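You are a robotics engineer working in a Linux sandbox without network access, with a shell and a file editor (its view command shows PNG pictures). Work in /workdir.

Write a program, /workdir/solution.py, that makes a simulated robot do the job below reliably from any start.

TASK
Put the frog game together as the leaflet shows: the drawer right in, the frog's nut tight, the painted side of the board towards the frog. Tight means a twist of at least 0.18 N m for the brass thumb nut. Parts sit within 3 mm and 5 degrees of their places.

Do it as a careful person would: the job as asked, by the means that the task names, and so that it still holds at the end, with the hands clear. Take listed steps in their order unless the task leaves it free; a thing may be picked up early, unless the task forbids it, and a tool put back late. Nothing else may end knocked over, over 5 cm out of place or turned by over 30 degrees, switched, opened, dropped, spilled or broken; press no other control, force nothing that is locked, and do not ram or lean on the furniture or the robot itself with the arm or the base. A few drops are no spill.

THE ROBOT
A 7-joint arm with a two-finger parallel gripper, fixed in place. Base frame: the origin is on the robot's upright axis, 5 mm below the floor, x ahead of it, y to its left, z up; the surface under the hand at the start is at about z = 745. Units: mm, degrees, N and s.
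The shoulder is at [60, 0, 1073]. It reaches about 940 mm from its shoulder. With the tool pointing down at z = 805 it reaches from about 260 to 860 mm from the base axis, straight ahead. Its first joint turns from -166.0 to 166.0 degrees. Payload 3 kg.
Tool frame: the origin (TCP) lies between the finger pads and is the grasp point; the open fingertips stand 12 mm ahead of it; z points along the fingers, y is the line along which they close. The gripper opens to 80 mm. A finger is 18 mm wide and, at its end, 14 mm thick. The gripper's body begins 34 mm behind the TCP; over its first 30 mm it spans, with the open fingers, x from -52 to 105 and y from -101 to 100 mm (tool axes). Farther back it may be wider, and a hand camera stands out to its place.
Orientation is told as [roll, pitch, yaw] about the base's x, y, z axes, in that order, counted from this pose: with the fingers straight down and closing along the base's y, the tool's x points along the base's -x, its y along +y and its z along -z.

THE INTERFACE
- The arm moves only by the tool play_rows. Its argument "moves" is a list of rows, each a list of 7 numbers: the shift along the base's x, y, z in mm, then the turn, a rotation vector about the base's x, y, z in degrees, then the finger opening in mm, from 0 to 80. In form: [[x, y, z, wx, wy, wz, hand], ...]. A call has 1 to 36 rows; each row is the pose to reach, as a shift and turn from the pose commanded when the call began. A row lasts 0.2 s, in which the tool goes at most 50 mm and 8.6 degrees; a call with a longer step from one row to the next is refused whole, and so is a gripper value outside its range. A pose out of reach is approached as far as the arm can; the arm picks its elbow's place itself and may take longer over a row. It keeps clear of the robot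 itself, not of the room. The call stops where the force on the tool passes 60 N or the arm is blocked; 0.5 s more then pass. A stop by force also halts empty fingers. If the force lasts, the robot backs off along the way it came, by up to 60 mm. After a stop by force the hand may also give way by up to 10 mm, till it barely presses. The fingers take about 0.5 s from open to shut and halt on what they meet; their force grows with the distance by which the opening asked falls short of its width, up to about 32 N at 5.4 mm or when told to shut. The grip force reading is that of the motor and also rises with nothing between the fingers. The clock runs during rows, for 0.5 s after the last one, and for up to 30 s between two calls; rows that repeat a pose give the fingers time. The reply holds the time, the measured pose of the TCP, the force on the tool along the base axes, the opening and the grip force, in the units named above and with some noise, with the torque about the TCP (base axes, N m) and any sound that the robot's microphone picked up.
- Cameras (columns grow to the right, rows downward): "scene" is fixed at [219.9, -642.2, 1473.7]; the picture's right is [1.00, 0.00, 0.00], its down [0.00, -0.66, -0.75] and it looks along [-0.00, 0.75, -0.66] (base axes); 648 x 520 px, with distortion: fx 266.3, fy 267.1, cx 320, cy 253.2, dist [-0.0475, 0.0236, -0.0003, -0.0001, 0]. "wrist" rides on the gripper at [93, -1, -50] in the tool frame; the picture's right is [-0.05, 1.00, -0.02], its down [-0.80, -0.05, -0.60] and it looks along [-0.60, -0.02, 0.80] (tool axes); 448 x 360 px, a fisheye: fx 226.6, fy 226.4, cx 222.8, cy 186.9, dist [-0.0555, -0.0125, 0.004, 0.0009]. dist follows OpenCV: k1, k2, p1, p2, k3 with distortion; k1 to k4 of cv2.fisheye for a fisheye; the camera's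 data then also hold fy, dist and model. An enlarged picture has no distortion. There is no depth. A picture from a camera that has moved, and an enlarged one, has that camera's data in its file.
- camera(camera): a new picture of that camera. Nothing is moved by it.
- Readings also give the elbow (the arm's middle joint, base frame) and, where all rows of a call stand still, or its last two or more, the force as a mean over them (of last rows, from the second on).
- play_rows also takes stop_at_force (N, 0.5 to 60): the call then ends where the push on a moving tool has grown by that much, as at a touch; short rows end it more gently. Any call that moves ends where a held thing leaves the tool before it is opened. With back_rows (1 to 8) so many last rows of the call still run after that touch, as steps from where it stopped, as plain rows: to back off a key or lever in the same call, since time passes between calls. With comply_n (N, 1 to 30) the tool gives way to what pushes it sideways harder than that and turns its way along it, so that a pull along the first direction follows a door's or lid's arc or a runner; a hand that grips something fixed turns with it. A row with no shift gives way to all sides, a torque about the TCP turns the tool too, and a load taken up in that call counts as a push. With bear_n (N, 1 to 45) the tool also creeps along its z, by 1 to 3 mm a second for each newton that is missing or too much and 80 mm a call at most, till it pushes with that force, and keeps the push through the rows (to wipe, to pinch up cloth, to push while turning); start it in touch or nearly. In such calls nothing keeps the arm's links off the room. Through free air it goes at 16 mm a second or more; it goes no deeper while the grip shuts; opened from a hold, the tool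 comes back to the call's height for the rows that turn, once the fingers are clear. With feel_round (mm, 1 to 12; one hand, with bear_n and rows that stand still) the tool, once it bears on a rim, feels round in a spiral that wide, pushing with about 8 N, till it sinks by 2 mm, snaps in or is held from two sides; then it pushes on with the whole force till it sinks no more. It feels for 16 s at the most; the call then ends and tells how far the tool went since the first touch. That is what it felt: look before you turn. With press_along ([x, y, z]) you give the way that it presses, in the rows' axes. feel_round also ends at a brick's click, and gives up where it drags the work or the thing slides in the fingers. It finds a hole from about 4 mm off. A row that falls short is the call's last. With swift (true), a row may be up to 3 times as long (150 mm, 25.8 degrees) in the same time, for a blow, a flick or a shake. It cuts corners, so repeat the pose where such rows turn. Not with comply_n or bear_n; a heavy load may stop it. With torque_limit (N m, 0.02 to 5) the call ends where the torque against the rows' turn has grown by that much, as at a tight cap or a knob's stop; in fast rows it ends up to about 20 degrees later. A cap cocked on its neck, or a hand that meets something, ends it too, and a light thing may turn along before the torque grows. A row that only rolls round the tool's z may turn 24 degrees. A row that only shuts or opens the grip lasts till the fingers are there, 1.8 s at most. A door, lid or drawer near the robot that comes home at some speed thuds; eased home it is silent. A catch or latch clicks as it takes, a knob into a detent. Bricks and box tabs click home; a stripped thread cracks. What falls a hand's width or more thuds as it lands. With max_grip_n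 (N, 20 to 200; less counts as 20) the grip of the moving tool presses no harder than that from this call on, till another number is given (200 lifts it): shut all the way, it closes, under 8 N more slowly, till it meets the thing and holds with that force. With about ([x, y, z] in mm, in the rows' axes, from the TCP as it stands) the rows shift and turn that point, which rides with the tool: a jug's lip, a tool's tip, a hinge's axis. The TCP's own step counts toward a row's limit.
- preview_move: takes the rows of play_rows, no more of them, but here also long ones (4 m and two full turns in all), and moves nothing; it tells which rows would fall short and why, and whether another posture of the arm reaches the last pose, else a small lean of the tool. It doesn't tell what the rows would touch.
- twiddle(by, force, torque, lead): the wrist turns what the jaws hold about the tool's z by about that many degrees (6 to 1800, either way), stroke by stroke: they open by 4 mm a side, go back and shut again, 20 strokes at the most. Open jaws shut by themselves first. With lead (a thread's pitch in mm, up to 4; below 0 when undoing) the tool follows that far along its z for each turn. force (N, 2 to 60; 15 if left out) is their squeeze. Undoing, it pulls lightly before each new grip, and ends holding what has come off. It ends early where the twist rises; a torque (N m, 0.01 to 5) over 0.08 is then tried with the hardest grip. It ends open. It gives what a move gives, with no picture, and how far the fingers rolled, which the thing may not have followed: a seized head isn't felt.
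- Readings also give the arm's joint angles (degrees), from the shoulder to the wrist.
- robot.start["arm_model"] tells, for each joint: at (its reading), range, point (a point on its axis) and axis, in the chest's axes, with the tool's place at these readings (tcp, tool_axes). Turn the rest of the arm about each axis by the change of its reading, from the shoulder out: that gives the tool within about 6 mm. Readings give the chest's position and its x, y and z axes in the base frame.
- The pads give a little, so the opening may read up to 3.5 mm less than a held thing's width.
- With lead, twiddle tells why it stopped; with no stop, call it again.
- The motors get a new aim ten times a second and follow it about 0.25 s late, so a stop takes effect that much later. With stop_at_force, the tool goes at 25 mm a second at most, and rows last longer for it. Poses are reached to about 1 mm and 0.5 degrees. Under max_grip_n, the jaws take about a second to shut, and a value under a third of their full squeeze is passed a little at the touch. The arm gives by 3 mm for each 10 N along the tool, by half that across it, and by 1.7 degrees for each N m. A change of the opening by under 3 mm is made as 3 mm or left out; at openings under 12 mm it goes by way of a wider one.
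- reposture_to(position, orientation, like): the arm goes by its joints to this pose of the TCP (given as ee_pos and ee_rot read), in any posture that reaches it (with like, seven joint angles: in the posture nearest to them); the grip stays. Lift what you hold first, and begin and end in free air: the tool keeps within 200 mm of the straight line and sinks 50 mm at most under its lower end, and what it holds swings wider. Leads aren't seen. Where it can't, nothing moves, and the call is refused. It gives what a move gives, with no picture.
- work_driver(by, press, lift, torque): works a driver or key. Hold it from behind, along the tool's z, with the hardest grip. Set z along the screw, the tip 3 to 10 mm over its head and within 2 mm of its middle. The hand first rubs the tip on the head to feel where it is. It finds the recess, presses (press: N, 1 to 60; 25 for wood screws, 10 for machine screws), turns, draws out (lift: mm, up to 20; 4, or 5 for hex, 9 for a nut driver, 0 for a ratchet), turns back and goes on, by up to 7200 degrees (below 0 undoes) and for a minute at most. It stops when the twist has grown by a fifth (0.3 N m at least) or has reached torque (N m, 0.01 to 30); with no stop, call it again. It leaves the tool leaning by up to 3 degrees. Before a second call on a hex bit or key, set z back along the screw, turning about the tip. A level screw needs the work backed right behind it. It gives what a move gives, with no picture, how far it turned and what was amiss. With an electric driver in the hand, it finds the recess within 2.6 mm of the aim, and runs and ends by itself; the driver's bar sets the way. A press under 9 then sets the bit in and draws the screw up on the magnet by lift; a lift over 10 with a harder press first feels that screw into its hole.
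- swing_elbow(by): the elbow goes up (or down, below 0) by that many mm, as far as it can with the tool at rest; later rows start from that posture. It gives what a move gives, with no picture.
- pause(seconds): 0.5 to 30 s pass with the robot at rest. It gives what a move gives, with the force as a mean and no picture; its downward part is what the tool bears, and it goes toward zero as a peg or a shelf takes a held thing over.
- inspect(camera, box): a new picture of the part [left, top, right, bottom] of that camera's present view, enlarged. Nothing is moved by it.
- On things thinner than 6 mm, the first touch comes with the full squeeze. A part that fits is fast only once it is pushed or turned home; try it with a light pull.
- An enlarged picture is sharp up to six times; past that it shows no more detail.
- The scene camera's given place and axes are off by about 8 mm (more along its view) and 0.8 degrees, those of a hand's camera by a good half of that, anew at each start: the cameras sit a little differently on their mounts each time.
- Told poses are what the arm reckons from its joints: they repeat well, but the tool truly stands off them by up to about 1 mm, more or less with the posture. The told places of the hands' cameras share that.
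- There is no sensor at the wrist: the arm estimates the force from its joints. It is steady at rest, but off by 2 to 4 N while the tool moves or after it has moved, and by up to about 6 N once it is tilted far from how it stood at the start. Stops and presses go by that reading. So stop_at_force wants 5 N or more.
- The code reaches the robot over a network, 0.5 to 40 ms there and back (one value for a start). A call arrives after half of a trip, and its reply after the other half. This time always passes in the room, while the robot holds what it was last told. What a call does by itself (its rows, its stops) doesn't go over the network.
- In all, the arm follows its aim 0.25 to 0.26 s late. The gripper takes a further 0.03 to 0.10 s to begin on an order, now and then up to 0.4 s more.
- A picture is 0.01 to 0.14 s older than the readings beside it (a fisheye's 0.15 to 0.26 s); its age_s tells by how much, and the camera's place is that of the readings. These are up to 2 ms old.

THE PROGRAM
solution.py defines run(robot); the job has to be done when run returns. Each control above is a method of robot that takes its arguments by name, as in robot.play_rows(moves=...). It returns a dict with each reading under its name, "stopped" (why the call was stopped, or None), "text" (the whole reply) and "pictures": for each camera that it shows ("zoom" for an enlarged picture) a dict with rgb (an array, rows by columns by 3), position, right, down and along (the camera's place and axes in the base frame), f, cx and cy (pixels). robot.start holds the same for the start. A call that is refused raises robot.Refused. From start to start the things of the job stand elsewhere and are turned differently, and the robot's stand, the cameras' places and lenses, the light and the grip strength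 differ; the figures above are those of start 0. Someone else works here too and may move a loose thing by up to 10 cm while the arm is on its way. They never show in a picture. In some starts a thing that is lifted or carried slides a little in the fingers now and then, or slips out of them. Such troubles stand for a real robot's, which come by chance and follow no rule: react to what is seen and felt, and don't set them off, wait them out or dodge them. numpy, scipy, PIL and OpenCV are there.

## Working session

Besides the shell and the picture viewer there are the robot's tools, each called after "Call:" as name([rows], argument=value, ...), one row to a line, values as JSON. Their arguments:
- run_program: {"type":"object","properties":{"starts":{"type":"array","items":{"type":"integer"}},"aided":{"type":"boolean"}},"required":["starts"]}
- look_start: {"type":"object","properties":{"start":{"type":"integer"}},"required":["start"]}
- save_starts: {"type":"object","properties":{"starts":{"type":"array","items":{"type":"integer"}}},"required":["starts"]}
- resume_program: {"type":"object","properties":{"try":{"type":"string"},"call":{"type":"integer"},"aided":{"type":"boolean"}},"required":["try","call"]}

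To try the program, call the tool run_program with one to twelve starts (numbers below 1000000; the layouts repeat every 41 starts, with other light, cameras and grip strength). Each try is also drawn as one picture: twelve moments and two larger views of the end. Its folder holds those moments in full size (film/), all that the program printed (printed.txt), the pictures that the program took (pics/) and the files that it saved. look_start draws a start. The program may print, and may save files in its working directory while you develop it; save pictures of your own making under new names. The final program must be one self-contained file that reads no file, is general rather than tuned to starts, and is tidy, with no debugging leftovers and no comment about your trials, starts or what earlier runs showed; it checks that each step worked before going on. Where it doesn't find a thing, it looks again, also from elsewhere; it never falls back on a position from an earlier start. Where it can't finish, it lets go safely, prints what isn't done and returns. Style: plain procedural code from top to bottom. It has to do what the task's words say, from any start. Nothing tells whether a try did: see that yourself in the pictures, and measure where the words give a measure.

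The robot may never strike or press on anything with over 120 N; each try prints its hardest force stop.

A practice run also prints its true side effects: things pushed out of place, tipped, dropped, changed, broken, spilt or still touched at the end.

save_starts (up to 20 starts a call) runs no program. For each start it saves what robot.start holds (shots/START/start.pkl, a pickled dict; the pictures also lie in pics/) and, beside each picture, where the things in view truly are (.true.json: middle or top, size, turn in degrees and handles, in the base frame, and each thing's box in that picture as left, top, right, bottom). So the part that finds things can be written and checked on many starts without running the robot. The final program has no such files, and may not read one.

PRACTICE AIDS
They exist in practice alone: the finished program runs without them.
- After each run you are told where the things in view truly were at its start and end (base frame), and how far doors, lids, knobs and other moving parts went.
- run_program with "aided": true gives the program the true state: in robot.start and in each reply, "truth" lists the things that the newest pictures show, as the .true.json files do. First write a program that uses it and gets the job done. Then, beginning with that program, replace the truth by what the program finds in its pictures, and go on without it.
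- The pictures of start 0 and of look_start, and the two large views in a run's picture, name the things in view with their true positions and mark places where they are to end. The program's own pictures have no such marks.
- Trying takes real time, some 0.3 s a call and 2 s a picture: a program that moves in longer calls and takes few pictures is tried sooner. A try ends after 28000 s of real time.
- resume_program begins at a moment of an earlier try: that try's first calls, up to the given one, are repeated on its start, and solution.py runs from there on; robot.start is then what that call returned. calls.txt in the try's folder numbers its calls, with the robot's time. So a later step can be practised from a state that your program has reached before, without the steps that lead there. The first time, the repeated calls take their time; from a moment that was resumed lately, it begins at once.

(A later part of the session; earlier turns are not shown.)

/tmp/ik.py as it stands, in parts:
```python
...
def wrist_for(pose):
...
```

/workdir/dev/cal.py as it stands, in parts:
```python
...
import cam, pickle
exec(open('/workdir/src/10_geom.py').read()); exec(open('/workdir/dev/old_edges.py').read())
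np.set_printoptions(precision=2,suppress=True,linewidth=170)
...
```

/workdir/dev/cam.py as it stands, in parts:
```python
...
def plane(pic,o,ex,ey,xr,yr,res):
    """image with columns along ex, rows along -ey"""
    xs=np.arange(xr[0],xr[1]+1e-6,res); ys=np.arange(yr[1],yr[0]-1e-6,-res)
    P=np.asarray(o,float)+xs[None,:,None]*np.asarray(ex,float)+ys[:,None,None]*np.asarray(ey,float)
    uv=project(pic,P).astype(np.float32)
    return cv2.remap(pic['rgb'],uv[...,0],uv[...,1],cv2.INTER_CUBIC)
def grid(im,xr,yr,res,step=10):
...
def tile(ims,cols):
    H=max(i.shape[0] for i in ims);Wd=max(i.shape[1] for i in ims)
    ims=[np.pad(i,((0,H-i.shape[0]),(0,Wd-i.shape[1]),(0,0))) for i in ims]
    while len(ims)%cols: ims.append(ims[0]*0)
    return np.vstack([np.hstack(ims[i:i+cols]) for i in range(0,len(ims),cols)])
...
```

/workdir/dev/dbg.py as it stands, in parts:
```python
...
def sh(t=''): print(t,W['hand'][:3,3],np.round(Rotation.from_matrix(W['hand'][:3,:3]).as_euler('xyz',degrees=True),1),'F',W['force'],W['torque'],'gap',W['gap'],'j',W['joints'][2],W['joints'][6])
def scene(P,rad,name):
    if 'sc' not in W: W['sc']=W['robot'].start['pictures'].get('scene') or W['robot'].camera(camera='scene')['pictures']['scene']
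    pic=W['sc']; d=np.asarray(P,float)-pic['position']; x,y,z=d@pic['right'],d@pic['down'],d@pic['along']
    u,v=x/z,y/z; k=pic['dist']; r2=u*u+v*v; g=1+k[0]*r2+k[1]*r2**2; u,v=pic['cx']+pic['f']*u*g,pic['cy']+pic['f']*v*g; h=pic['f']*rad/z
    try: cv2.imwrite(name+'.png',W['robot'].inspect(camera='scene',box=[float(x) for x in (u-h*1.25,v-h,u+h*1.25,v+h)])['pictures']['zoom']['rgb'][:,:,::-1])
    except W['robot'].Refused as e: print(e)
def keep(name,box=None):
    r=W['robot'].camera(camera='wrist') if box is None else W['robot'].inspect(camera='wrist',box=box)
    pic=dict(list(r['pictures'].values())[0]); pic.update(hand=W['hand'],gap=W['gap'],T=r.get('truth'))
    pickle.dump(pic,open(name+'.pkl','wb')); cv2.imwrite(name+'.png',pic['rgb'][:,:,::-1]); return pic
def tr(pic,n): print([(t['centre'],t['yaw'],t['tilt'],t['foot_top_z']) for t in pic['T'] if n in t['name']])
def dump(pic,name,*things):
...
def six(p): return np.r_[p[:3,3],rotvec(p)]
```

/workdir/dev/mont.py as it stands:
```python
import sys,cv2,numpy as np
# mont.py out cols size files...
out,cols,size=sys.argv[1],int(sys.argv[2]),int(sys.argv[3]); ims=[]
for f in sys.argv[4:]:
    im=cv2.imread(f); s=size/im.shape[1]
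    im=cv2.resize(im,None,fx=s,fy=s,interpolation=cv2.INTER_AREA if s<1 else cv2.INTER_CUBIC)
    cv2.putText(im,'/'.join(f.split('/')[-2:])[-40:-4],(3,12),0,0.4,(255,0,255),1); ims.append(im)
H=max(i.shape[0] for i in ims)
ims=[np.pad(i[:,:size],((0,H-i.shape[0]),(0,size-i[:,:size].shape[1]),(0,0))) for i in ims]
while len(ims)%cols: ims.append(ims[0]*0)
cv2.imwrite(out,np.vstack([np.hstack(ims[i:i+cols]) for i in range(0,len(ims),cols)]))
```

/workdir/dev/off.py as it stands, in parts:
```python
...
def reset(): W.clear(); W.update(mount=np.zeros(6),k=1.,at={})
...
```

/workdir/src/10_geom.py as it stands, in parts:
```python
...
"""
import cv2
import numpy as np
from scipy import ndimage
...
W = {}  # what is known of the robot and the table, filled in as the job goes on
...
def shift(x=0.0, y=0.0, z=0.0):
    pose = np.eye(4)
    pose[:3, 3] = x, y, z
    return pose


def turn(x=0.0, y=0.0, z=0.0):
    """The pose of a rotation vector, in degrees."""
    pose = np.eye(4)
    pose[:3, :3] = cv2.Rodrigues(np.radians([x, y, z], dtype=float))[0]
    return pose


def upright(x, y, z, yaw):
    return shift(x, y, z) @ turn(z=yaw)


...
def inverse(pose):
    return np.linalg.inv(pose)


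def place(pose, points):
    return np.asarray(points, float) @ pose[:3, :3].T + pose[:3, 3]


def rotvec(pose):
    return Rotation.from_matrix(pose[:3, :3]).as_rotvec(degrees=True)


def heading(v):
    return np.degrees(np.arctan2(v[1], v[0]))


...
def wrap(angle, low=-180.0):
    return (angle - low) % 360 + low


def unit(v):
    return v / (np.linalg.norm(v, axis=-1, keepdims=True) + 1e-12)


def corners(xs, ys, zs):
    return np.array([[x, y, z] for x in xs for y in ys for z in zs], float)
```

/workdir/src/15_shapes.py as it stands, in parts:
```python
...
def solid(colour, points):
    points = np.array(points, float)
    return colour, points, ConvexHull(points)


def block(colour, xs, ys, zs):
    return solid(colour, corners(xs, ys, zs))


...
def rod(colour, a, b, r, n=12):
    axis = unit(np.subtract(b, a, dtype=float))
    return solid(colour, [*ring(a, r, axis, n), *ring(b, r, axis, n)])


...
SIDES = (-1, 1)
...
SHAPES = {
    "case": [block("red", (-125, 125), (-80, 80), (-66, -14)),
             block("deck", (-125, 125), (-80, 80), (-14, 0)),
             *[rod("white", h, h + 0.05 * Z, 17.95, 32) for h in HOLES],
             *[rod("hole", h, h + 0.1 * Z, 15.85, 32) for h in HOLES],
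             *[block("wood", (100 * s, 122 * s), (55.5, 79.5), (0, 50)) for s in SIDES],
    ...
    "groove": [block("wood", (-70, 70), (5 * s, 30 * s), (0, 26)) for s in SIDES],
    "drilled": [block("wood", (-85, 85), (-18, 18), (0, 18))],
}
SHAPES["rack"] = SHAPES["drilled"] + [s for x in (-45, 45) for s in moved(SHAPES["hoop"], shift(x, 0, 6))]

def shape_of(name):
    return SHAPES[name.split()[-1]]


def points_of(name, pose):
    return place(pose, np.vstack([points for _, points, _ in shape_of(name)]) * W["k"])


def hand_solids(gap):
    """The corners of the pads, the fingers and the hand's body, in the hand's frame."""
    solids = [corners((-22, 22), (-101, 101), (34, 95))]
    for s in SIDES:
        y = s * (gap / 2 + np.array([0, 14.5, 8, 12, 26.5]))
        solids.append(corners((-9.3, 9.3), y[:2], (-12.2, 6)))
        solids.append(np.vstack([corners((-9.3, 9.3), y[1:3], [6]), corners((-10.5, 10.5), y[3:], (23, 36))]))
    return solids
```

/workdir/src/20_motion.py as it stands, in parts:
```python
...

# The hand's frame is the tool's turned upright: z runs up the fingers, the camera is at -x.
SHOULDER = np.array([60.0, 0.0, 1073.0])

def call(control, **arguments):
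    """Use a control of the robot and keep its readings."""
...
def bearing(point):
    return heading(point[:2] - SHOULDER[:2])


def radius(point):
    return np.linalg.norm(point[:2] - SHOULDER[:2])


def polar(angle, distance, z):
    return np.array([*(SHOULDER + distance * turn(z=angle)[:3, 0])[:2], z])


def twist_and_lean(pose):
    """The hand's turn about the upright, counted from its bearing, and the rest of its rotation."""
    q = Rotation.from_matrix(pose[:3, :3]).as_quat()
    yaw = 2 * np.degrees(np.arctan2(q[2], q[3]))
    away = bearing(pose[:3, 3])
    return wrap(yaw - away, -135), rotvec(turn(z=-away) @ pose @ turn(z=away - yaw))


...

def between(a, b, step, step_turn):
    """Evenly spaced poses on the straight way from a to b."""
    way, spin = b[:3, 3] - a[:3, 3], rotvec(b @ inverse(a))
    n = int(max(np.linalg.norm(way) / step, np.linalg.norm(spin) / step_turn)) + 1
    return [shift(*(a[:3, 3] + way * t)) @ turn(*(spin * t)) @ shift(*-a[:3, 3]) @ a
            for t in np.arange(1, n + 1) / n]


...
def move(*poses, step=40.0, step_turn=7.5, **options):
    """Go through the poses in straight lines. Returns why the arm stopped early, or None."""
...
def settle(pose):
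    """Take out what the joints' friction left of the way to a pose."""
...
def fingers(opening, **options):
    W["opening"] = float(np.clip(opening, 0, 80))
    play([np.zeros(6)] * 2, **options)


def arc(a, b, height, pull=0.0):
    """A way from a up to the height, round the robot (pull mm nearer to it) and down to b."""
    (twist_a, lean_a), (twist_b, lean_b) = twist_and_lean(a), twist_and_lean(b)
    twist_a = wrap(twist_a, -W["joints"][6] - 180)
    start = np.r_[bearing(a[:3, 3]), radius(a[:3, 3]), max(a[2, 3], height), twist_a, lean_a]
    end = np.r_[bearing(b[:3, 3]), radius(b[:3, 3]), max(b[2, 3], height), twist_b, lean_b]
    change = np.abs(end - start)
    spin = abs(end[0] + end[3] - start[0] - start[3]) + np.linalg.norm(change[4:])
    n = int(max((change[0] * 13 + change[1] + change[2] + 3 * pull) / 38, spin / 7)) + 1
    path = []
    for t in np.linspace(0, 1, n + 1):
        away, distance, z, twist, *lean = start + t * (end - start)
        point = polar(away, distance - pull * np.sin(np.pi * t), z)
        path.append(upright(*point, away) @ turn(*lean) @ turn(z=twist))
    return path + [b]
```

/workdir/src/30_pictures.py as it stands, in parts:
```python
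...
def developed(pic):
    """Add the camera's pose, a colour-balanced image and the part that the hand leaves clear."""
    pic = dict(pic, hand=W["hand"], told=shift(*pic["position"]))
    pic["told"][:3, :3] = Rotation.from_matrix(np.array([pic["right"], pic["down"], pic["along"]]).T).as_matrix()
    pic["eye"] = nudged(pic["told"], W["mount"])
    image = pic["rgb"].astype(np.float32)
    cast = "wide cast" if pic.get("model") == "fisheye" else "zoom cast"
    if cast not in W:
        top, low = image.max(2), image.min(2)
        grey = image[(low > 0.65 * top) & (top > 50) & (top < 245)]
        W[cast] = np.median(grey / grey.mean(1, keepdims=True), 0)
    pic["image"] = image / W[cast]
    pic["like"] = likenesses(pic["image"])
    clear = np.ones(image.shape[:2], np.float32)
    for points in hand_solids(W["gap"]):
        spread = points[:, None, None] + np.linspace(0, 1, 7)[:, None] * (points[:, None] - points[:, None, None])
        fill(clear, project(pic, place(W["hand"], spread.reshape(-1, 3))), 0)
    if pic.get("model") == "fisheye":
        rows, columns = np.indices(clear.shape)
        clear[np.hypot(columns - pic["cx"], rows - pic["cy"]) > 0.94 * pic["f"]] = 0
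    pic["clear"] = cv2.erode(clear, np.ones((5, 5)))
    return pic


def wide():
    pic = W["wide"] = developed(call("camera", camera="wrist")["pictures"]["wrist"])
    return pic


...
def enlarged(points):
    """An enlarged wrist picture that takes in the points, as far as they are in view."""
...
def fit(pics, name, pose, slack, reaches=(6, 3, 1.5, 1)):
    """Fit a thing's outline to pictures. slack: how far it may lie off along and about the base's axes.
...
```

```bash
cd /workdir && python3 - <<'E'
import re
s=open('src/10_geom.py').read()
s=s.replace('import cv2\nimport numpy','from functools import lru_cache\nfrom itertools import combinations, product\n\nimport cv2\nimport numpy')
open('src/10_geom.py','w').write(s)

s=open('src/15_shapes.py').read()
i=s.index('def hand_solids')
s=s[:i]+'''@lru_cache
def hand_shape(gap):
    """The hand in its own frame: z runs up the fingers, the camera is at -x. It sees the first five solids."""
    shape = [block("any", (-22, 22), (-101, 101), (34, 100))]
    for s in SIDES:
        y = s * (gap / 2 + np.array([0, 14.5, 8, 12, 26.5]))
        shape.append(block("any", (-9.3, 9.3), y[:2], (-12.2, 6)))
        shape.append(solid("any", [*corners((-9.3, 9.3), y[1:3], [6]), *corners((-10.5, 10.5), y[3:], (23, 36))]))
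    return shape + [block("any", (-32, 32), (-101, 101), (55, 100)), block("any", (22, 52), (-16, 16), (45, 100)),
                    block("any", (-118, -76), (-16, 16), (42, 110)), rod("any", 100 * Z, 280 * Z, 62)]


'''
s=s.replace('''    "drilled": [block("wood", (-85, 85), (-18, 18), (0, 18))],
''','''    "drilled": [block("wood", (-85, 85), (-18, 18), (0, 18))],
    "leaflet": [solid("white", [(x, y, z) for x in (-255, 255) for y, z in ((0, 0), (200, 320), (230, 0))])],
''')
open('src/15_shapes.py','w').write(s)

s=open('src/20_motion.py').read()
a=s.index('def twist_and_lean'); b=s.index('def between')
s=s[:a]+'''def wrist_for(pose):
    """For a pose of the hand: how far the wrist is from the shoulder, and how far the last joint twists."""
    flange, up = place(pose, [0, 0, 207]), pose[:3, 2]
    forearm = SHOULDER - flange
    for _ in range(4):
        inward = unit(forearm - up * (forearm @ up))
        line = SHOULDER - flange - 88 * inward
        stretch, line = np.linalg.norm(line), unit(line)
        bend = np.arccos(min((stretch ** 2 + 393 ** 2 - 327 ** 2) / (2 * stretch * 393), 1)) + 0.21
        forearm = np.cos(bend) * line + np.sin(bend) * unit(Z - line * line[2])
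    return stretch, wrap(-heading(-inward @ pose[:3, :3]), -135)


def strain(pose):
    """0 for a pose that the arm takes with ease, 1 at its limits, more beyond them."""
    stretch, twist = wrist_for(pose)
    return max(0, (stretch - 685) / 30, (290 - stretch) / 60, (abs(twist - 45) - 125) / 30)


def twist_and_lean(pose):
    """The hand's turn about the upright, counted from its bearing, and the rest of its rotation."""
    q = Rotation.from_matrix(pose[:3, :3]).as_quat()
    yaw = 2 * np.degrees(np.arctan2(q[2], q[3]))
    away = bearing(pose[:3, 3])
    return wrap(yaw - away, wrist_for(pose)[1] - 180), rotvec(turn(z=-away) @ pose @ turn(z=away - yaw))


'''+s[b:]
s=s.replace("# The hand's frame is the tool's turned upright: z runs up the fingers, the camera is at -x.\n","")
s=s.replace('''        point = polar(away, distance - pull * np.sin(np.pi * t), z)
        path.append(upright(*point, away) @ turn(*lean) @ turn(z=twist))
''','''        pose = upright(*polar(away, distance - pull * np.sin(np.pi * t), z), away) @ turn(*lean) @ turn(z=twist)
        path.append(shift(*(-max(0, wrist_for(pose)[0] - 715) * turn(z=away)[:3, 0])) @ pose)
''')
open('src/20_motion.py','w').write(s)
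E
cat > src/25_clear.py <<'E'
# ---------------------------------------------------------------- keeping clear

ROOMY = 20.0  # gaps are measured up to this width


@lru_cache
def body(what):
    """For a thing's name, or the hand's finger gap: its shape, points along its edges and its bounds."""
    shape = shape_of(what) if isinstance(what, str) else hand_shape(what)
    skin = np.vstack([np.linspace(a, b, int(np.linalg.norm(b - a) / 6) + 2) for _, points, hull in shape
                      for face in hull.simplices for a, b in combinations(points[face], 2)])
    skin = skin[np.unique(skin.round(), axis=0, return_index=True)[1]]
    return shape, skin, (skin.max(0) + skin.min(0)) / 2, np.ptp(skin, axis=0) / 2 + ROOMY


def gap_between(a, pose_a, b, pose_b):
    """The gap between two bodies; below zero where they overlap."""
    pair = [(*body(what), pose @ np.diag([W["k"] if isinstance(what, str) else 1] * 3 + [1]))
            for what, pose in ((a, pose_a), (b, pose_b))]
    (*_, middle_a, half_a, pose_a), (*_, middle_b, half_b, pose_b) = pair
    gap = ROOMY
    if np.linalg.norm(place(pose_a, middle_a) - place(pose_b, middle_b)) < np.linalg.norm([half_a, half_b], axis=1).sum():
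        for (shape, _, middle, half, pose), (_, skin, _, _, other) in (pair, pair[::-1]):
            points = place(inverse(pose) @ other, skin)
            points = points[(np.abs(points - middle) < half).all(1)]
            for _, _, hull in shape if len(points) else []:
                gap = min(gap, (points @ hull.equations[:, :3].T + hull.equations[:, 3]).max(1).min())
    return gap


def gaps_round(what, pose):
    """The gaps between a body and each of the other things."""
    return np.array([ROOMY, *(gap_between(what, pose, name, at) for name, at in W["at"].items() if name != what)])


def lowest(pose):
    """The height of the lowest point of the hand at a pose, with what it holds."""
    points = [place(pose, body(80)[1])] + [points_of(name, pose @ held) for name, held in W["held"].items()]
    return np.vstack(points)[:, 2].min()


def trouble(pose, gap):
    """How awkward a pose of the hand is: near the arm's limits or near things. Infinite if it won't do."""
    effort = strain(pose)
    if effort > 1 or place(pose, body(round(gap))[1])[:, 2].min() < W["table"] + 0.5:
        return np.inf
    gaps = gaps_round(round(gap), pose)
    return 6 * effort ** 2 + np.sum(12 / gaps - 12 / ROOMY) if gaps.min() > 0.8 else np.inf


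def aloft(pose):
    """The pose, raised till the hand and its load pass over all but the leaflet."""
    top = max([W["table"] + 128 * W["k"], *(points_of(name, at)[:, 2].max() for name, at in W["at"].items()
                                            if name != "leaflet")])
    return shift(z=max(0, top + 25 - lowest(pose))) @ pose


def travel(goal):
    """Go up, over the things and down to a pose. Returns why the arm stopped early, or None."""
    height = max(aloft(shift(z=-500) @ pose)[2, 3] for pose in (W["hand"], goal))
    load = [(80, np.eye(4)), *W["held"].items()]
    for more, pull in product((0, 60, 120, 180), (0, 70, 140)):
        path = arc(W["hand"], goal, height + more, pull)
        if all(gaps_round(what, pose @ held).min() > 15 for pose in path[:-1] for what, held in load):
            break
    return move(*path)


E
cat > src/50_handling.py <<'E'
# ---------------------------------------------------------------- picking up and putting in

def grips_of(name):
    """The ways to hold a part: the hand's pose in the part's frame, the width gripped and a price."""
    k = W["k"]

    def family(point, yaws, leans, width, price=0.0, roll=0.0):
        return [(upright(*point, yaw) @ turn(x=roll) @ turn(y=lean), width * k, price + (lean / 12) ** 2)
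                for yaw in yaws for lean in sorted({*leans, *-np.array(leans)})]

    kind = name.split()[-1]
    if kind == "drawer":
        return [g for s in SIDES for g in family((37.5 * k * s, -15, 41 * k - 14), (-90, 90), (0, 10, 20), 6)]
    if kind == "frog":
        return [g for up in (3, 6) for g in family((0, -13 * k, 38 * k + up), (-90, 90), (0, 12, 24), 39, up - 3)]
    if kind == "nut":
        return family((0, 0, 14 * k + 4), range(0, 360, 15), (0,), 24)
    if kind == "wheel":
        return [(grip @ shift(z=6), *rest) for grip, *rest in family((0, 0, 0), (-90, 90), (0, 12, 24), 62)]
    if kind == "hoop":
        return family((0, 0, 64.8 * k - 28), (-90, 90), (0, 10, 20, 30), 54)
    return [g for x, roll in product((-75, -60, -45, 45, 60, 75), (-10, -5, 0, 5, 10))
            for g in family((x * k, 0, 120 * k - 12), (0, 180), (0, 12, 24, 36), 8, (x / 45) ** 2 + abs(roll), roll)]


SEATS = {"frog": (0, 20, 0), "nut": (62, 20, 4), "wheel": (0, -45, 28), "left hoop": (-80, -45, -12),
         "right hoop": (80, -45, -12), "board": (0, 67.5, 0), "drawer": (0, -13.5, -60)}
ENTRY = {"frog": 16, "nut": 12, "wheel": 18, "hoop": 12, "board": 50}


def around(name, pose, margin):
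    return (points_of(name, pose)[:, None] + margin * corners(SIDES, SIDES, (-0.5, 0.5))).reshape(-1, 3)
E
cat > dev/e9a.py <<'E'
def start(robot,op=80):
    W.update(robot=robot,opening=op,k=1.052,at={},held={},mount=np.array([-1.5,-0.1,7.0,0.47,-0.1,-0.05]),table=747.8); call('pause',seconds=.5); wide()
    W['zoom cast']=np.float32([.99,1.03,.98]); k=W['k']; t=W['table']
    W['at']={'case':upright(612.6,224.5,820.4,-39.3),'frog':upright(603,-62,t,-102)@shift(-17*k,5.6*k,0),'nut':upright(746,-188,t,0),'wheel':upright(714,508,t+13*k,-116),
      'left hoop':upright(755,-29,t+6*k,102),'right hoop':upright(774,-122,t+6*k,102),'drilled':upright(764.5,-75.5,t,102),'board':upright(867,-2,t+6*k,142),'groove':upright(867,-2,t,142)}
def look(n,tag):
    p=enlarged(around(n,W['at'][n],15)); q,ql=fit([p],n,W['at'][n],(10,10,.3,.1,.1,10) if n!='case' else (5,5,1,.2,.2,3)); dump(p,n+tag,(n,q)); print('look',n,six(inverse(W['at'][n])@q),round(ql,2)); W['at'][n]=q
def pick(n,yaws=(0,)):
    k=W['k']; o=[]
    for g,w,pr in grips_of(n):
        a=trouble(W['at'][n]@g,min(80,w+16))
        if a<1e9:
            for y in yaws:
                s=upright(*np.array(SEATS[n])*k,y); o.append((pr+a+trouble(W['at']['case']@s@g,w+8),len(o),g,w,s))
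    c,_,g,w,s=min(o); print(n,'cost',c,six(g),six(s))
    W['opening']=80; print(travel(shift(z=55)@W['at'][n]@g)); look(n,'_0'); G=W['at'][n]@g
    W['opening']=min(80,w+16); move(shift(z=40)@G); move(G,step=8); settle(G); fingers(0); sh('grip '+n); W['held']={n:inverse(W['hand'])@W['at'].pop(n)}
    print(move(shift(z=25)@W['hand'],step=5)); sh('lift'); return s,w
def inhand(n,tag):
    held=W['held'][n]; p=enlarged(around(n,W['hand']@held,8)); q,ql=fit([p],n,W['hand']@held,(2,2,2,3,3,3)); dump(p,n+tag,(n,q)); h2=inverse(W['hand'])@q; print('held',six(h2@inverse(held)),round(ql,2)); W['held'][n]=h2
def rel(n): return six(inverse(W['at']['case'])@W['hand']@W['held'][n])/[*[W['k']]*3,1,1,1]
def put(n,s):
    T=lambda:W['at']['case']@s@inverse(W['held'][n]); e=ENTRY[n.split()[-1]]*W['k']
    print(travel(aloft(T()))); inhand(n,'_1'); look('case','_'+n+'2')
    move(shift(z=e+6)@T(),step=15); settle(shift(z=e+5)@T()); look('case','_'+n+'3'); settle(shift(z=e+4)@T()); print(rel(n))
    print(move(shift(z=-5)@T(),step=2,stop_at_force=7)); sh(); print(rel(n))
def let(n,w):
    fingers(w+8); W['at'][n]=W['hand']@W['held'].pop(n); move(shift(z=70)@W['hand']); fingers(80); look('case','_'+n+'4'); look(n,'_5'); print('seat',six(inverse(W['at']['case'])@W['at'][n])/[*[W['k']]*3,1,1,1])
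E
cat > dev/e9.py <<'E'
def run(robot):
    start(robot)
    s,w=pick('frog'); put('frog',s); let('frog',w)
    s,w=pick('nut',range(0,360,15)); put('nut',s); scene(W['hand'][:3,3],60,'nut_s')
    print(call('twiddle',by=40,force=15,torque=0.3,lead=1.0)['text']); print(rel('nut'))
E
sed -i 's/for points in hand_solids(W\["gap"\]):/for _, points, _ in hand_shape(round(W["gap"]))[:5]:/' src/30_pictures.py
sed -i "s/at={})/at={},held={})/" dev/off.py
cat src/*.py dev/dbg.py dev/e9a.py dev/e9.py > solution.py; python3 -c "
exec(open('solution.py').read())
import time;t=time.time()
for n in SHAPES: print(n,len(body(n)[1]))
print(len(body(80)[1]),time.time()-t)"
```

```text
case 2577
drawer 1934
frog 1750
nut 328
wheel 408
hoop 683
board 418
groove 472
drilled 280
leaflet 865
rack 1646
2499 0.19905638694763184
```

```bash
cd /workdir && tail -45 runs/013_start1/calls.txt | cut -c1-110 | head -24
```

```text
35 43.2 s play_rows
36 43.3 s inspect
37 45.5 s play_rows
38 46.2 s play_rows
39 47.0 s play_rows
40 47.7 s play_rows
41 49.3 s play_rows
42 50.6 s play_rows
43 52.4 s play_rows
44 56.5 s play_rows
45 56.6 s inspect
46 56.7 s inspect
47 57.6 s play_rows
48 58.4 s play_rows
49 59.1 s play_rows
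50 59.9 s play_rows
51 62.8 s play_rows
52 64.2 s play_rows
53 65.3 s play_rows
54 65.3 s camera
55 69.7 s play_rows
56 69.7 s inspect
57 71.8 s play_rows
58 72.6 s play_rows
```

Call:
resume_program(try="013_start1", call=54, aided=true)

```text
start 1: the program ran to its end; ended at 122 s after 44 calls; force stops 0; side effects: the hand isn't clear of rana frog; picture: runs/014_start1/film.png
truly, at the start (base frame, mm): frog game case middle [606.0, 215.0, 810.0], turned -39.0 degrees; scoring drawer middle [369.0, 476.0, 771.0], turned -147.0 degrees; green frog middle [650.0, -142.0, 778.0], turned -111.0 degrees; paddle wheel middle [714.0, 508.0, 761.0], turned -116.0 degrees; painted back board middle [867.0, -2.0, 817.0], turned 142.0 degrees; brass hoop middle [755.0, -29.0, 788.0], turned 102.0 degrees; brass hoop middle [774.0, -122.0, 788.0], turned 102.0 degrees; brass thumb nut middle [746.0, -188.0, 755.0], turned 3.0 degrees
truly, at the end (base frame, mm): frog game case middle [613.0, 224.0, 810.0], turned -40.0 degrees; scoring drawer middle [603.0, 213.0, 780.0], turned -40.0 degrees; green frog middle [637.0, 226.0, 851.0], turned -40.0 degrees; painted back board middle [867.0, -2.0, 817.0], turned 142.0 degrees; brass hoop middle [755.0, -29.0, 788.0], turned 102.0 degrees; brass hoop middle [774.0, -122.0, 788.0], turned 102.0 degrees; brass thumb nut middle [677.0, 198.0, 837.0], turned -134.0 degrees; leaflet middle [920.0, 314.0, 876.0], turned -56.0 degrees; grooved block middle [867.0, -2.0, 761.0], turned -38.0 degrees; drilled block middle [764.0, -75.0, 757.0], turned -78.0 degrees
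frog cost 1.194479936708286 [  0.   -13.68  42.98   0.     0.    90.  ] [ 0.   21.04  0.    0.    0.    0.  ]
None
look frog [-0.59 -0.02 -0.15 -0.04  0.01 -0.12] 0.89
grip frog [599.4 -42.2 790.8] [ -0.1  -0.1 -12.3] F [-1.3 -1.7  2.1] [ 0.26 -0.05 -0.07] gap 41.2 j -27.1 -13.3
None
lift [599.2 -42.3 815.5] [ -0.1   0.  -12.3] F [-0.9  0.  -5.1] [ 0.16  0.04 -0.19] gap 41.2 j -29.6 -11.1
None
held [ 0.04 -0.56  0.6   0.31  1.11  0.17] 0.92
look case [ 0.43  0.2   0.31 -0.13  0.09 -0.02] 0.91
look case [-0.04  0.14  0.23 -0.01  0.06  0.02] 0.94
[-0.04 19.74 19.71 -0.01 -0.04 -0.15]
stopped in row 13: the force on the tool changed by as much as was asked; the commanded pose now lies on the row's line, as far along as the tool got
 [617.9 231.3 863.7] [-0.3 -1.  50.7] F [-1.4 -0.6 -1.1] [-0.08 -0.05  0.09] gap 41.2 j -19.8 -38.3
[-0.08 20.59  0.2  -0.11 -0.04  0.35]
look case [ 0.26 -0.1  -0.32 -0.05  0.03 -0.  ] 0.97
look frog [-0.68  0.82 -0.25 -0.    0.02 -0.1 ] 0.6
seat [-0.99 21.47  0.38 -0.07 -0.05  0.25]
nut cost 4.18385023412082 [ 0.    0.   18.73  0.    0.   90.  ] [ 65.22  21.04   4.21   0.     0.   -45.  ]
None
look nut [ 0.81  3.41  0.07  0.   -0.   10.76] 0.9
grip nut [ 747.1 -184.5  766.8] [  0.    0.  100.8] F [-1.6 -0.6  0.3] [-0.06 -0.12 -0.3 ] gap 25.2 j -14.3 -124.8
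None
lift [ 747.  -184.3  791.7] [  0.    0.  100.8] F [-1.7 -0.8 -1.3] [ 0.19 -0.05 -0.33] gap 25.2 j -14.7 -124.4
None
held [-0.9  -0.42  0.5  -2.02 -0.46 -0.07] 0.86
look case [-0.62 -0.5   0.1   0.11  0.01  0.03] 0.92
look case [ 0.65  0.22  0.15  0.02  0.11 -0.01] 0.91
[ 61.95  20.17  19.17  -0.03   0.12 -44.74]
stopped in row 8: the force on the tool changed by as much as was asked; the commanded pose now lies on the row's line, as far along as the tool got
 [678.7 198.7 848.5] [2.3 0.8 6.1] F [-2.2  0.3  0.2] [-0.04 -0.11 -0.1 ] gap 25.2 j -26.3 -5.0
[ 62.81  20.1    9.1   -0.03   0.12 -44.74]
time_s: 122.2
ee_pos: [678.0, 198.2, 848.6]
ee_rot: [1.3, 2.1, -34.1]
wrist_force: [-1.3, -1.1, -0.2]
mean force: [-1.27, -1.55, 0.1]
wrist_torque: [0.02, -0.07, -0.12]
finger_gap: 40.3
grasp_force: 0.0
joint angles: [42.0, 37.9, -27.1, 103.3, 26.7, 45.5, 34.6]
elbow: [272.2, 141.1, 1277.1]
chest position: [-0.1, -0.1, 1073.0]
chest axes: [[1.0, 0.0, 0.0], [0.0, 1.0, 0.0], [0.0, 0.0, 1.0]]
fingers rolled: 40.0
strokes: 1
[ 61.91  19.57   9.22  -1.58   0.41 -84.92]
```

```bash
cd /workdir && R=runs/014_start1; python3 dev/mont.py /tmp/a.png 4 400 $R/frog_0.png $R/frog_1.png $R/case_frog2.png $R/case_frog3.png $R/frog_5.png $R/nut_0.png $R/nut_1.png $R/case_nut3.png
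cat > dev/e9.py <<'E'
def run(robot):
    start(robot,40); k=W['k']; C=W['at']['case']; z=W['hand'][2,3]
    for i in range(26):
        P=C@upright(62*k,20*k,0,45); P[2,3]=W['hand'][2,3] if i else z; move(P,step_turn=8); 
        r=call('twiddle',by=90,force=15,torque=0.3,lead=1.0); print(i,r['time_s'],r['ee_pos'],r['ee_rot'][2],r['wrist_torque'][2],r['fingers rolled'],r['strokes'],r['stopped'])
        if i%6==5: tr(keep('n'),'nut')
        if r['stopped']: break
    print(r['text'][-300:]); tr(keep('n',[150,170,290,310]),'nut')
E
cat src/*.py dev/dbg.py dev/e9a.py dev/e9.py > solution.py; tail -1 $R/calls.txt
```

```text
98 122.2 s twiddle
```

View /tmp/a.png

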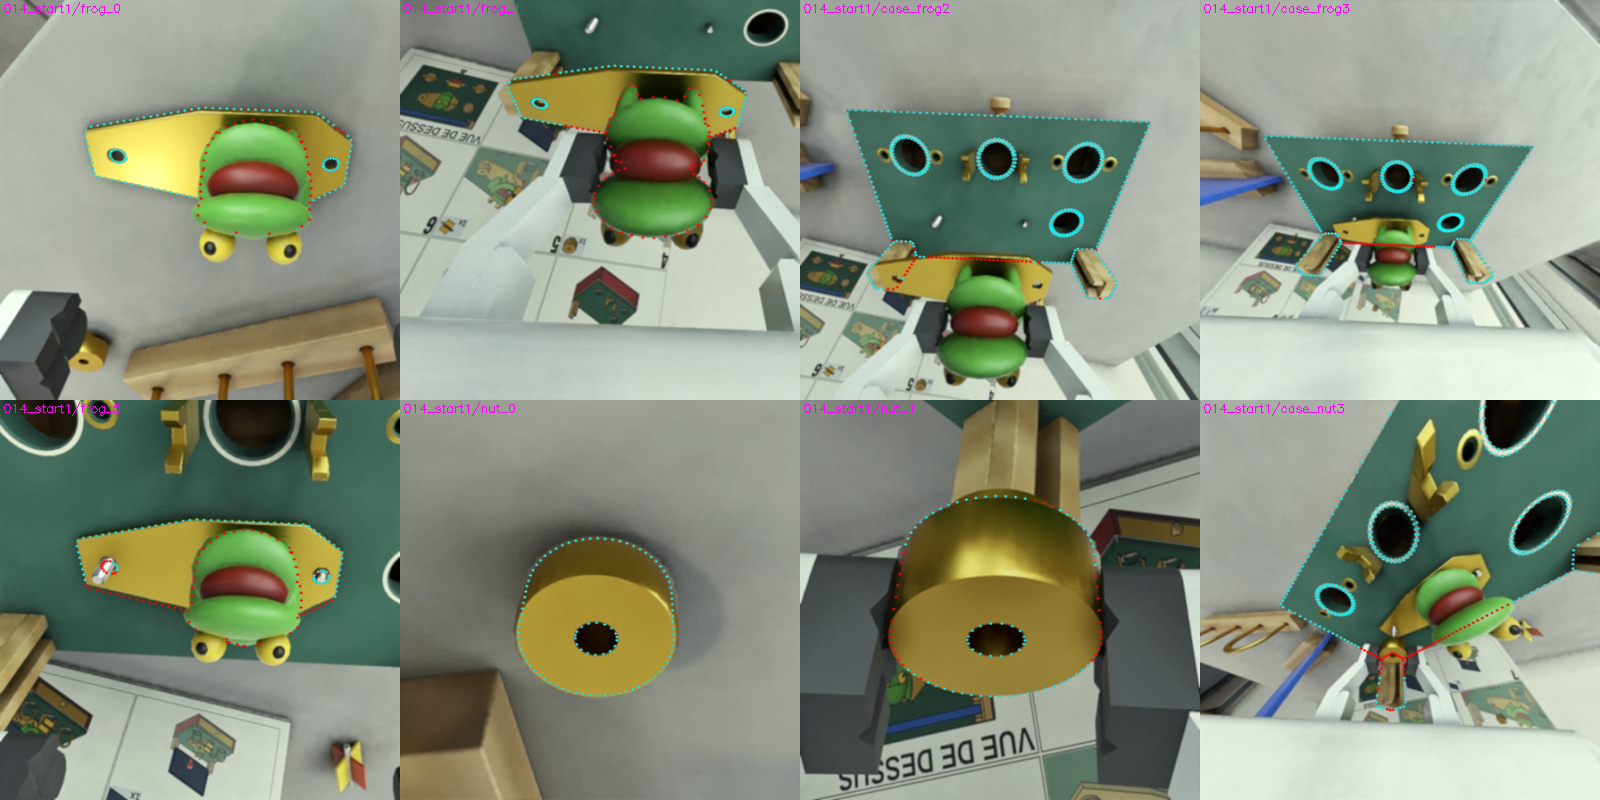

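Call:
resume_program(try="014_start1", call=98, aided=true)

```text
start 1: the program ran to its end; ended at 346 s after 48 calls; force stops 0; side effects: the hand isn't clear of rana frog; picture: runs/015_start1/film.png
truly, at the start (base frame, mm): frog game case middle [606.0, 215.0, 810.0], turned -39.0 degrees; scoring drawer middle [369.0, 476.0, 771.0], turned -147.0 degrees; green frog middle [650.0, -142.0, 778.0], turned -111.0 degrees; paddle wheel middle [714.0, 508.0, 761.0], turned -116.0 degrees; painted back board middle [867.0, -2.0, 817.0], turned 142.0 degrees; brass hoop middle [755.0, -29.0, 788.0], turned 102.0 degrees; brass hoop middle [774.0, -122.0, 788.0], turned 102.0 degrees; brass thumb nut middle [746.0, -188.0, 755.0], turned 3.0 degrees
truly, at the end (base frame, mm): frog game case middle [613.0, 224.0, 810.0], turned -40.0 degrees; scoring drawer middle [604.0, 213.0, 780.0], turned -40.0 degrees; green frog middle [637.0, 226.0, 851.0], turned -39.0 degrees; paddle wheel middle [714.0, 508.0, 761.0], turned -116.0 degrees; painted back board middle [867.0, -2.0, 817.0], turned 142.0 degrees; brass hoop middle [755.0, -29.0, 788.0], turned 102.0 degrees; brass hoop middle [774.0, -122.0, 788.0], turned 102.0 degrees; leaflet middle [920.0, 314.0, 876.0], turned -56.0 degrees; grooved block middle [867.0, -2.0, 761.0], turned -38.0 degrees; drilled block middle [764.0, -75.0, 757.0], turned -78.0 degrees
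0 132.5 [676.9, 198.9, 848.0] -84.3 -0.16 90.0 2 None
1 142.6 [676.6, 199.8, 847.6] -84.2 -0.06 90.0 2 None
2 153.1 [676.6, 199.4, 847.4] -84.3 -0.12 90.0 2 None
3 163.5 [676.6, 199.4, 847.4] -84.1 -0.12 90.0 2 None
4 173.9 [676.6, 200.0, 847.4] -84.7 0.2 90.0 2 None
5 184.7 [676.5, 199.5, 847.3] -83.9 -0.08 90.0 2 None
[([677.0, 199.0, 835.0], 42.0, 0, [828.0, 843.0])]
6 194.8 [676.4, 199.4, 847.3] -84.6 -0.06 90.0 2 None
7 205.3 [676.4, 199.3, 846.7] -84.3 -0.07 90.0 2 None
8 215.7 [676.6, 199.5, 846.9] -84.0 -0.03 90.0 2 None
9 226.4 [676.6, 200.1, 846.0] -84.5 -0.01 90.0 2 None
10 236.8 [676.7, 199.6, 846.1] -84.4 0.06 90.0 2 None
11 247.3 [675.8, 199.1, 846.2] -84.4 -0.07 90.0 2 None
[([677.0, 199.0, 834.0], -138.0, 0, [826.0, 841.0])]
12 257.8 [676.6, 199.4, 845.5] -84.0 -0.03 90.0 2 None
13 268.2 [676.5, 199.9, 845.3] -84.4 -0.08 90.0 2 None
14 278.6 [676.6, 199.7, 845.3] -84.4 -0.1 90.0 2 None
15 289.1 [676.8, 199.5, 845.0] -84.1 -0.11 90.0 2 None
16 299.5 [677.0, 199.8, 844.8] -84.6 0.17 90.0 2 None
17 309.8 [676.9, 199.8, 844.5] -84.2 -0.24 90.0 2 None
[([677.0, 199.0, 832.0], 42.0, 0, [825.0, 839.0])]
18 320.0 [676.9, 200.2, 844.9] -84.1 -0.09 90.0 2 None
19 330.1 [676.9, 200.6, 844.2] -84.6 -0.08 90.0 2 None
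20 345.8 [676.3, 199.3, 844.1] -21.8 -0.14 11.0 2 the twist at the wrist rose to the torque asked for
0.0
grasp_force: 0.1
joint angles: [19.7, 34.3, -1.9, 104.9, 1.5, 40.7, 38.9]
elbow: [293.0, 80.0, 1288.1]
chest position: [-0.1, -0.1, 1073.0]
chest axes: [[1.0, 0.0, 0.0], [0.0, 1.0, 0.0], [0.0, 0.0, 1.0]]
fingers rolled: 11.0
strokes: 2
stopped: the twist at the wrist rose to the torque asked for
[([677.0, 199.0, 832.0], -156.0, 0, [824.0, 839.0])]
```

```bash
cd /workdir && cat > dev/e9.py <<'E'
def run(robot):
    start(robot,40); k=W['k']; C=W['at']['case']; z=W['hand'][2,3]
    for tq in (0.3,0.4,0.5,0.7,1.2):
        P=C@upright(62*k,20*k,0,45); P[2,3]=W['hand'][2,3]; move(P,step_turn=8); 
        r=call('twiddle',by=90,force=15,torque=tq,lead=1.0); print(tq,r['ee_pos'],r['ee_rot'][2],r['wrist_torque'][2],r['fingers rolled'],r['strokes'],r['stopped'],r.get('sound'))
        p=keep('n'); tr(p,'nut')
    print([t for t in p['T'] if 'nut' in t['name']], list(r))
    move(shift(z=80)@W['hand']); W['at']['frog']=C@shift(0,20*k,0); W['at']['nut']=C@shift(62*k,20*k,4*k)
    for n in ('wheel','left hoop','right hoop'):
        s,w=pick(n,(0,180)); put(n,s); let(n,w)
E
cat src/*.py dev/dbg.py dev/e9a.py dev/e9.py > solution.py; tail -1 runs/015_start1/calls.txt
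```

```text
146 345.8 s inspect
```

Call:
resume_program(try="015_start1", call=146, aided=true)

```text
start 1: the program crashed; ended at 408 s after 18 calls; force stops 0; side effects: none; picture: runs/016_start1/film.png
truly, at the start (base frame, mm): frog game case middle [606.0, 215.0, 810.0], turned -39.0 degrees; scoring drawer middle [369.0, 476.0, 771.0], turned -147.0 degrees; green frog middle [650.0, -142.0, 778.0], turned -111.0 degrees; paddle wheel middle [714.0, 508.0, 761.0], turned -116.0 degrees; painted back board middle [867.0, -2.0, 817.0], turned 142.0 degrees; brass hoop middle [755.0, -29.0, 788.0], turned 102.0 degrees; brass hoop middle [774.0, -122.0, 788.0], turned 102.0 degrees; brass thumb nut middle [746.0, -188.0, 755.0], turned 3.0 degrees
truly, at the end (base frame, mm): frog game case middle [613.0, 224.0, 810.0], turned -40.0 degrees; scoring drawer middle [604.0, 214.0, 780.0], turned -40.0 degrees; green frog middle [637.0, 226.0, 851.0], turned -39.0 degrees; paddle wheel middle [714.0, 508.0, 761.0], turned -116.0 degrees; painted back board middle [867.0, -2.0, 817.0], turned 142.0 degrees; brass hoop middle [755.0, -29.0, 788.0], turned 102.0 degrees; brass hoop middle [774.0, -122.0, 788.0], turned 102.0 degrees; brass thumb nut middle [677.0, 199.0, 832.0], turned -159.0 degrees; leaflet middle [920.0, 314.0, 876.0], turned -56.0 degrees; grooved block middle [867.0, -2.0, 761.0], turned -38.0 degrees; drilled block middle [764.0, -75.0, 757.0], turned -78.0 degrees
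0.3 [676.8, 199.4, 844.3] -23.3 -0.05 23.0 2 the twist at the wrist rose to the torque asked for None
[]
0.4 [676.7, 199.7, 844.5] -84.3 -0.13 90.0 2 None None
[([677.0, 199.0, 832.0], -157.0, 0, [824.0, 839.0])]
0.5 [676.8, 200.4, 844.3] -84.7 -0.11 90.0 2 None None
[([677.0, 199.0, 832.0], -158.0, 0, [824.0, 839.0])]
0.7 [676.9, 199.3, 844.3] -84.0 -0.14 90.0 2 None None
[([677.0, 199.0, 832.0], -159.0, 0, [824.0, 839.0])]
1.2 [677.0, 198.7, 844.0] -84.3 -0.14 90.0 2 None None
[([677.0, 199.0, 832.0], -159.0, 0, [824.0, 839.0])]
[{'name': 'brass thumb nut', 'centre': [677.0, 199.0, 832.0], 'size': [26.0, 26.0, 15.0], 'yaw': -159.0, 'tilt': 0, 'foot_top_z': [824.0, 839.0]}] ['stopped', 'text', 'time_s', 'ee_pos', 'ee_rot', 'wrist_force', 'mean force', 'wrist_torque', 'finger_gap', 'grasp_force', 'joint angles', 'elbow', 'chest position', 'chest axes', 'fingers rolled', 'strokes', 'truth', 'pictures']
Traceback (most recent call last):
  File "solution.py", line 709, in run
    s,w=pick(n,(0,180)); put(n,s); let(n,w)
        ~~~~^^^^^^^^^^^
  File "solution.py", line 686, in pick
    c,_,g,w,s=min(o); print(n,'cost',c,six(g),six(s))
              ~~~^^^
ValueError: min() iterable argument is empty
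```

```bash
cd /workdir && python3 - <<'E'
s=open('src/50_handling.py').read()
s=s.replace('''    def family(point, yaws, leans, width, price=0.0, roll=0.0):
        return [(upright(*point, yaw) @ turn(x=roll) @ turn(y=lean), width * k, price + (lean / 12) ** 2)
''','''    def family(point, yaws, leans, width, price=0.0, roll=0.0, back=0.0):
        return [(upright(*point, yaw) @ turn(x=roll) @ turn(y=lean) @ shift(z=back), width * k, price + (lean / 12) ** 2)
''')
s=s.replace('''        return [(grip @ shift(z=6), *rest) for grip, *rest in family((0, 0, 0), (-90, 90), (0, 12, 24), 62)]
''','''        return (family((0, 0, 0), (-90, 90), (0, 12, 24), 62, back=6)
                + family((0, 0, 11 * k), (0, 180), (0, 12, 24, 36), 26, 30, back=5))
''')
open('src/50_handling.py','w').write(s)
E
cat > dev/e9.py <<'E'
def run(robot):
    start(robot,40); k=W['k']; C=W['at']['case']; z=W['hand'][2,3]
    W['at']['frog']=C@shift(0,20*k,0); W['at']['nut']=C@shift(62*k,20*k,4*k); W['at']['leaflet']=upright(920,314,W['table'],-56)@shift(y=-94)
    n='wheel'; o=sorted([(pr+trouble(W['at'][n]@g,w+16),i,g,w) for i,(g,w,pr) in enumerate(grips_of(n))]); c,_,g,w=o[0]; print(c,six(g))
    W['opening']=80; print(travel(shift(z=55)@W['at'][n]@g)); look(n,'_p0'); G=W['at'][n]@g
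    W['opening']=w+16; move(shift(z=40)@G); move(G,step=8); settle(G); fingers(0); sh('grip '+n); W['held']={n:inverse(W['hand'])@W['at'].pop(n)}
    move(shift(z=25)@W['hand'],step=5); P=upright(420,430,W['table']+13*k,-50)@g; travel(shift(z=30)@P); inhand(n,'_p1'); print(move(shift(z=-1)@P,step=4,stop_at_force=6)); sh(); fingers(w+16); W['at'][n]=W['hand']@W['held'].pop(n); move(shift(z=40)@W['hand'])
    for n in ('wheel','left hoop','right hoop'):
        s,w=pick(n,(0,180)); put(n,s); let(n,w)
    n='board'; s,w=pick(n); put(n,s); let(n,w)
E
cat src/*.py dev/dbg.py dev/e9a.py dev/e9.py > solution.py; tail -1 runs/016_start1/calls.txt; sed -i 's/print(move(shift(z=-5)@T(),step=2,stop_at_force=7))/print(str(move(shift(z=-7)@T(),step=2,stop_at_force=7))[:20])/' solution.py
```

```text
164 407.5 s play_rows
```

Call:
resume_program(try="016_start1", call=164, aided=true)

```text
start 1: the program crashed; ended at 419 s after 6 calls; force stops 0; side effects: none; picture: runs/017_start1/film.png
truly, at the start (base frame, mm): frog game case middle [606.0, 215.0, 810.0], turned -39.0 degrees; scoring drawer middle [369.0, 476.0, 771.0], turned -147.0 degrees; green frog middle [650.0, -142.0, 778.0], turned -111.0 degrees; paddle wheel middle [714.0, 508.0, 761.0], turned -116.0 degrees; painted back board middle [867.0, -2.0, 817.0], turned 142.0 degrees; brass hoop middle [755.0, -29.0, 788.0], turned 102.0 degrees; brass hoop middle [774.0, -122.0, 788.0], turned 102.0 degrees; brass thumb nut middle [746.0, -188.0, 755.0], turned 3.0 degrees
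truly, at the end (base frame, mm): frog game case middle [613.0, 224.0, 810.0], turned -40.0 degrees; scoring drawer middle [604.0, 214.0, 780.0], turned -40.0 degrees; green frog middle [637.0, 226.0, 851.0], turned -39.0 degrees; paddle wheel middle [714.0, 508.0, 761.0], turned -116.0 degrees; painted back board middle [867.0, -2.0, 817.0], turned 142.0 degrees; brass hoop middle [755.0, -29.0, 788.0], turned 102.0 degrees; brass hoop middle [774.0, -122.0, 788.0], turned 102.0 degrees; brass thumb nut middle [677.0, 199.0, 832.0], turned -159.0 degrees; leaflet middle [920.0, 314.0, 876.0], turned -56.0 degrees
inf [ -0.     2.44   5.48 -18.82 -18.82 -88.56]
None
look wheel [-0.74 -0.99 -0.36  0.   -0.01 -0.14] 1.0
Traceback (most recent call last):
  File "solution.py", line 706, in run
    W['opening']=w+16; move(shift(z=40)@G); move(G,step=8); settle(G); fingers(0); sh('grip '+n); W['held']={n:inverse(W['hand'])@W['at'].pop(n)}
                       ~~~~^^^^^^^^^^^^^^^
  File "solution.py", line 249, in move
    stopped = play(rows, **options)
  File "solution.py", line 238, in play
    return call("play_rows", moves=moves, **options)["stopped"]
           ~~~~^^^^^^^^^^^^^^^^^^^^^^^^^^^^^^^^^^^^^
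  File "solution.py", line 180, in call
    reply = getattr(W["robot"], control)(**arguments)
Refused: 81.224 is not a number from 0 to 80
```

```bash
cd /workdir
cat > /tmp/l.py <<'E'
exec(open('/workdir/dev/off.py').read())
ims=[]
for d in sorted(glob.glob('runs/008_*')+glob.glob('runs/011_*')):
    reset(); P=[load(f'{d}/sv{i}.pkl') for i in range(3)]
    L=[p['T']['leaflet'] for p in P if 'leaflet' in p['T']]; print(d,L[0]['size'] if L else None,L[0]['centre'],L[0]['yaw'], bearing(np.array(L[0]['centre'])).round(),radius(np.array(L[0]['centre'])).round())
    if len(ims)<9:
        L=L[0]; F=upright(*L['centre'][:2],L['foot_top_z'][0],L['yaw'])@shift(y=-L['size'][1]/2)@turn(x=65)
        for p in P: ims.append(cam.grid(cam.plane(p,F[:3,3],F[:3,0],F[:3,1],(-260,260),(-40,330),1),(-260,260),(-40,330),1,50))
cam.W('/tmp/a.png',cam.tile(ims,3))
E
python3 /tmp/l.py
```

```text
runs/008_start16 [455.0, 209.0, 287.0] [916.0, -265.0, 892.0] -101.0 -17.0 896.0Traceback (most recent call last):
  File "/tmp/l.py", line 5, in <module>
    L=[p['T']['leaflet'] for p in P if 'leaflet' in p['T']]; print(d,L[0]['size'] if L else None,L[0]['centre'],L[0]['yaw'], bearing(np.array(L[0]['centre'])).round(),radius(np.array(L[0]['centre'])).round())
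                                                                                                 ~^^^
IndexError: list index out of range
```

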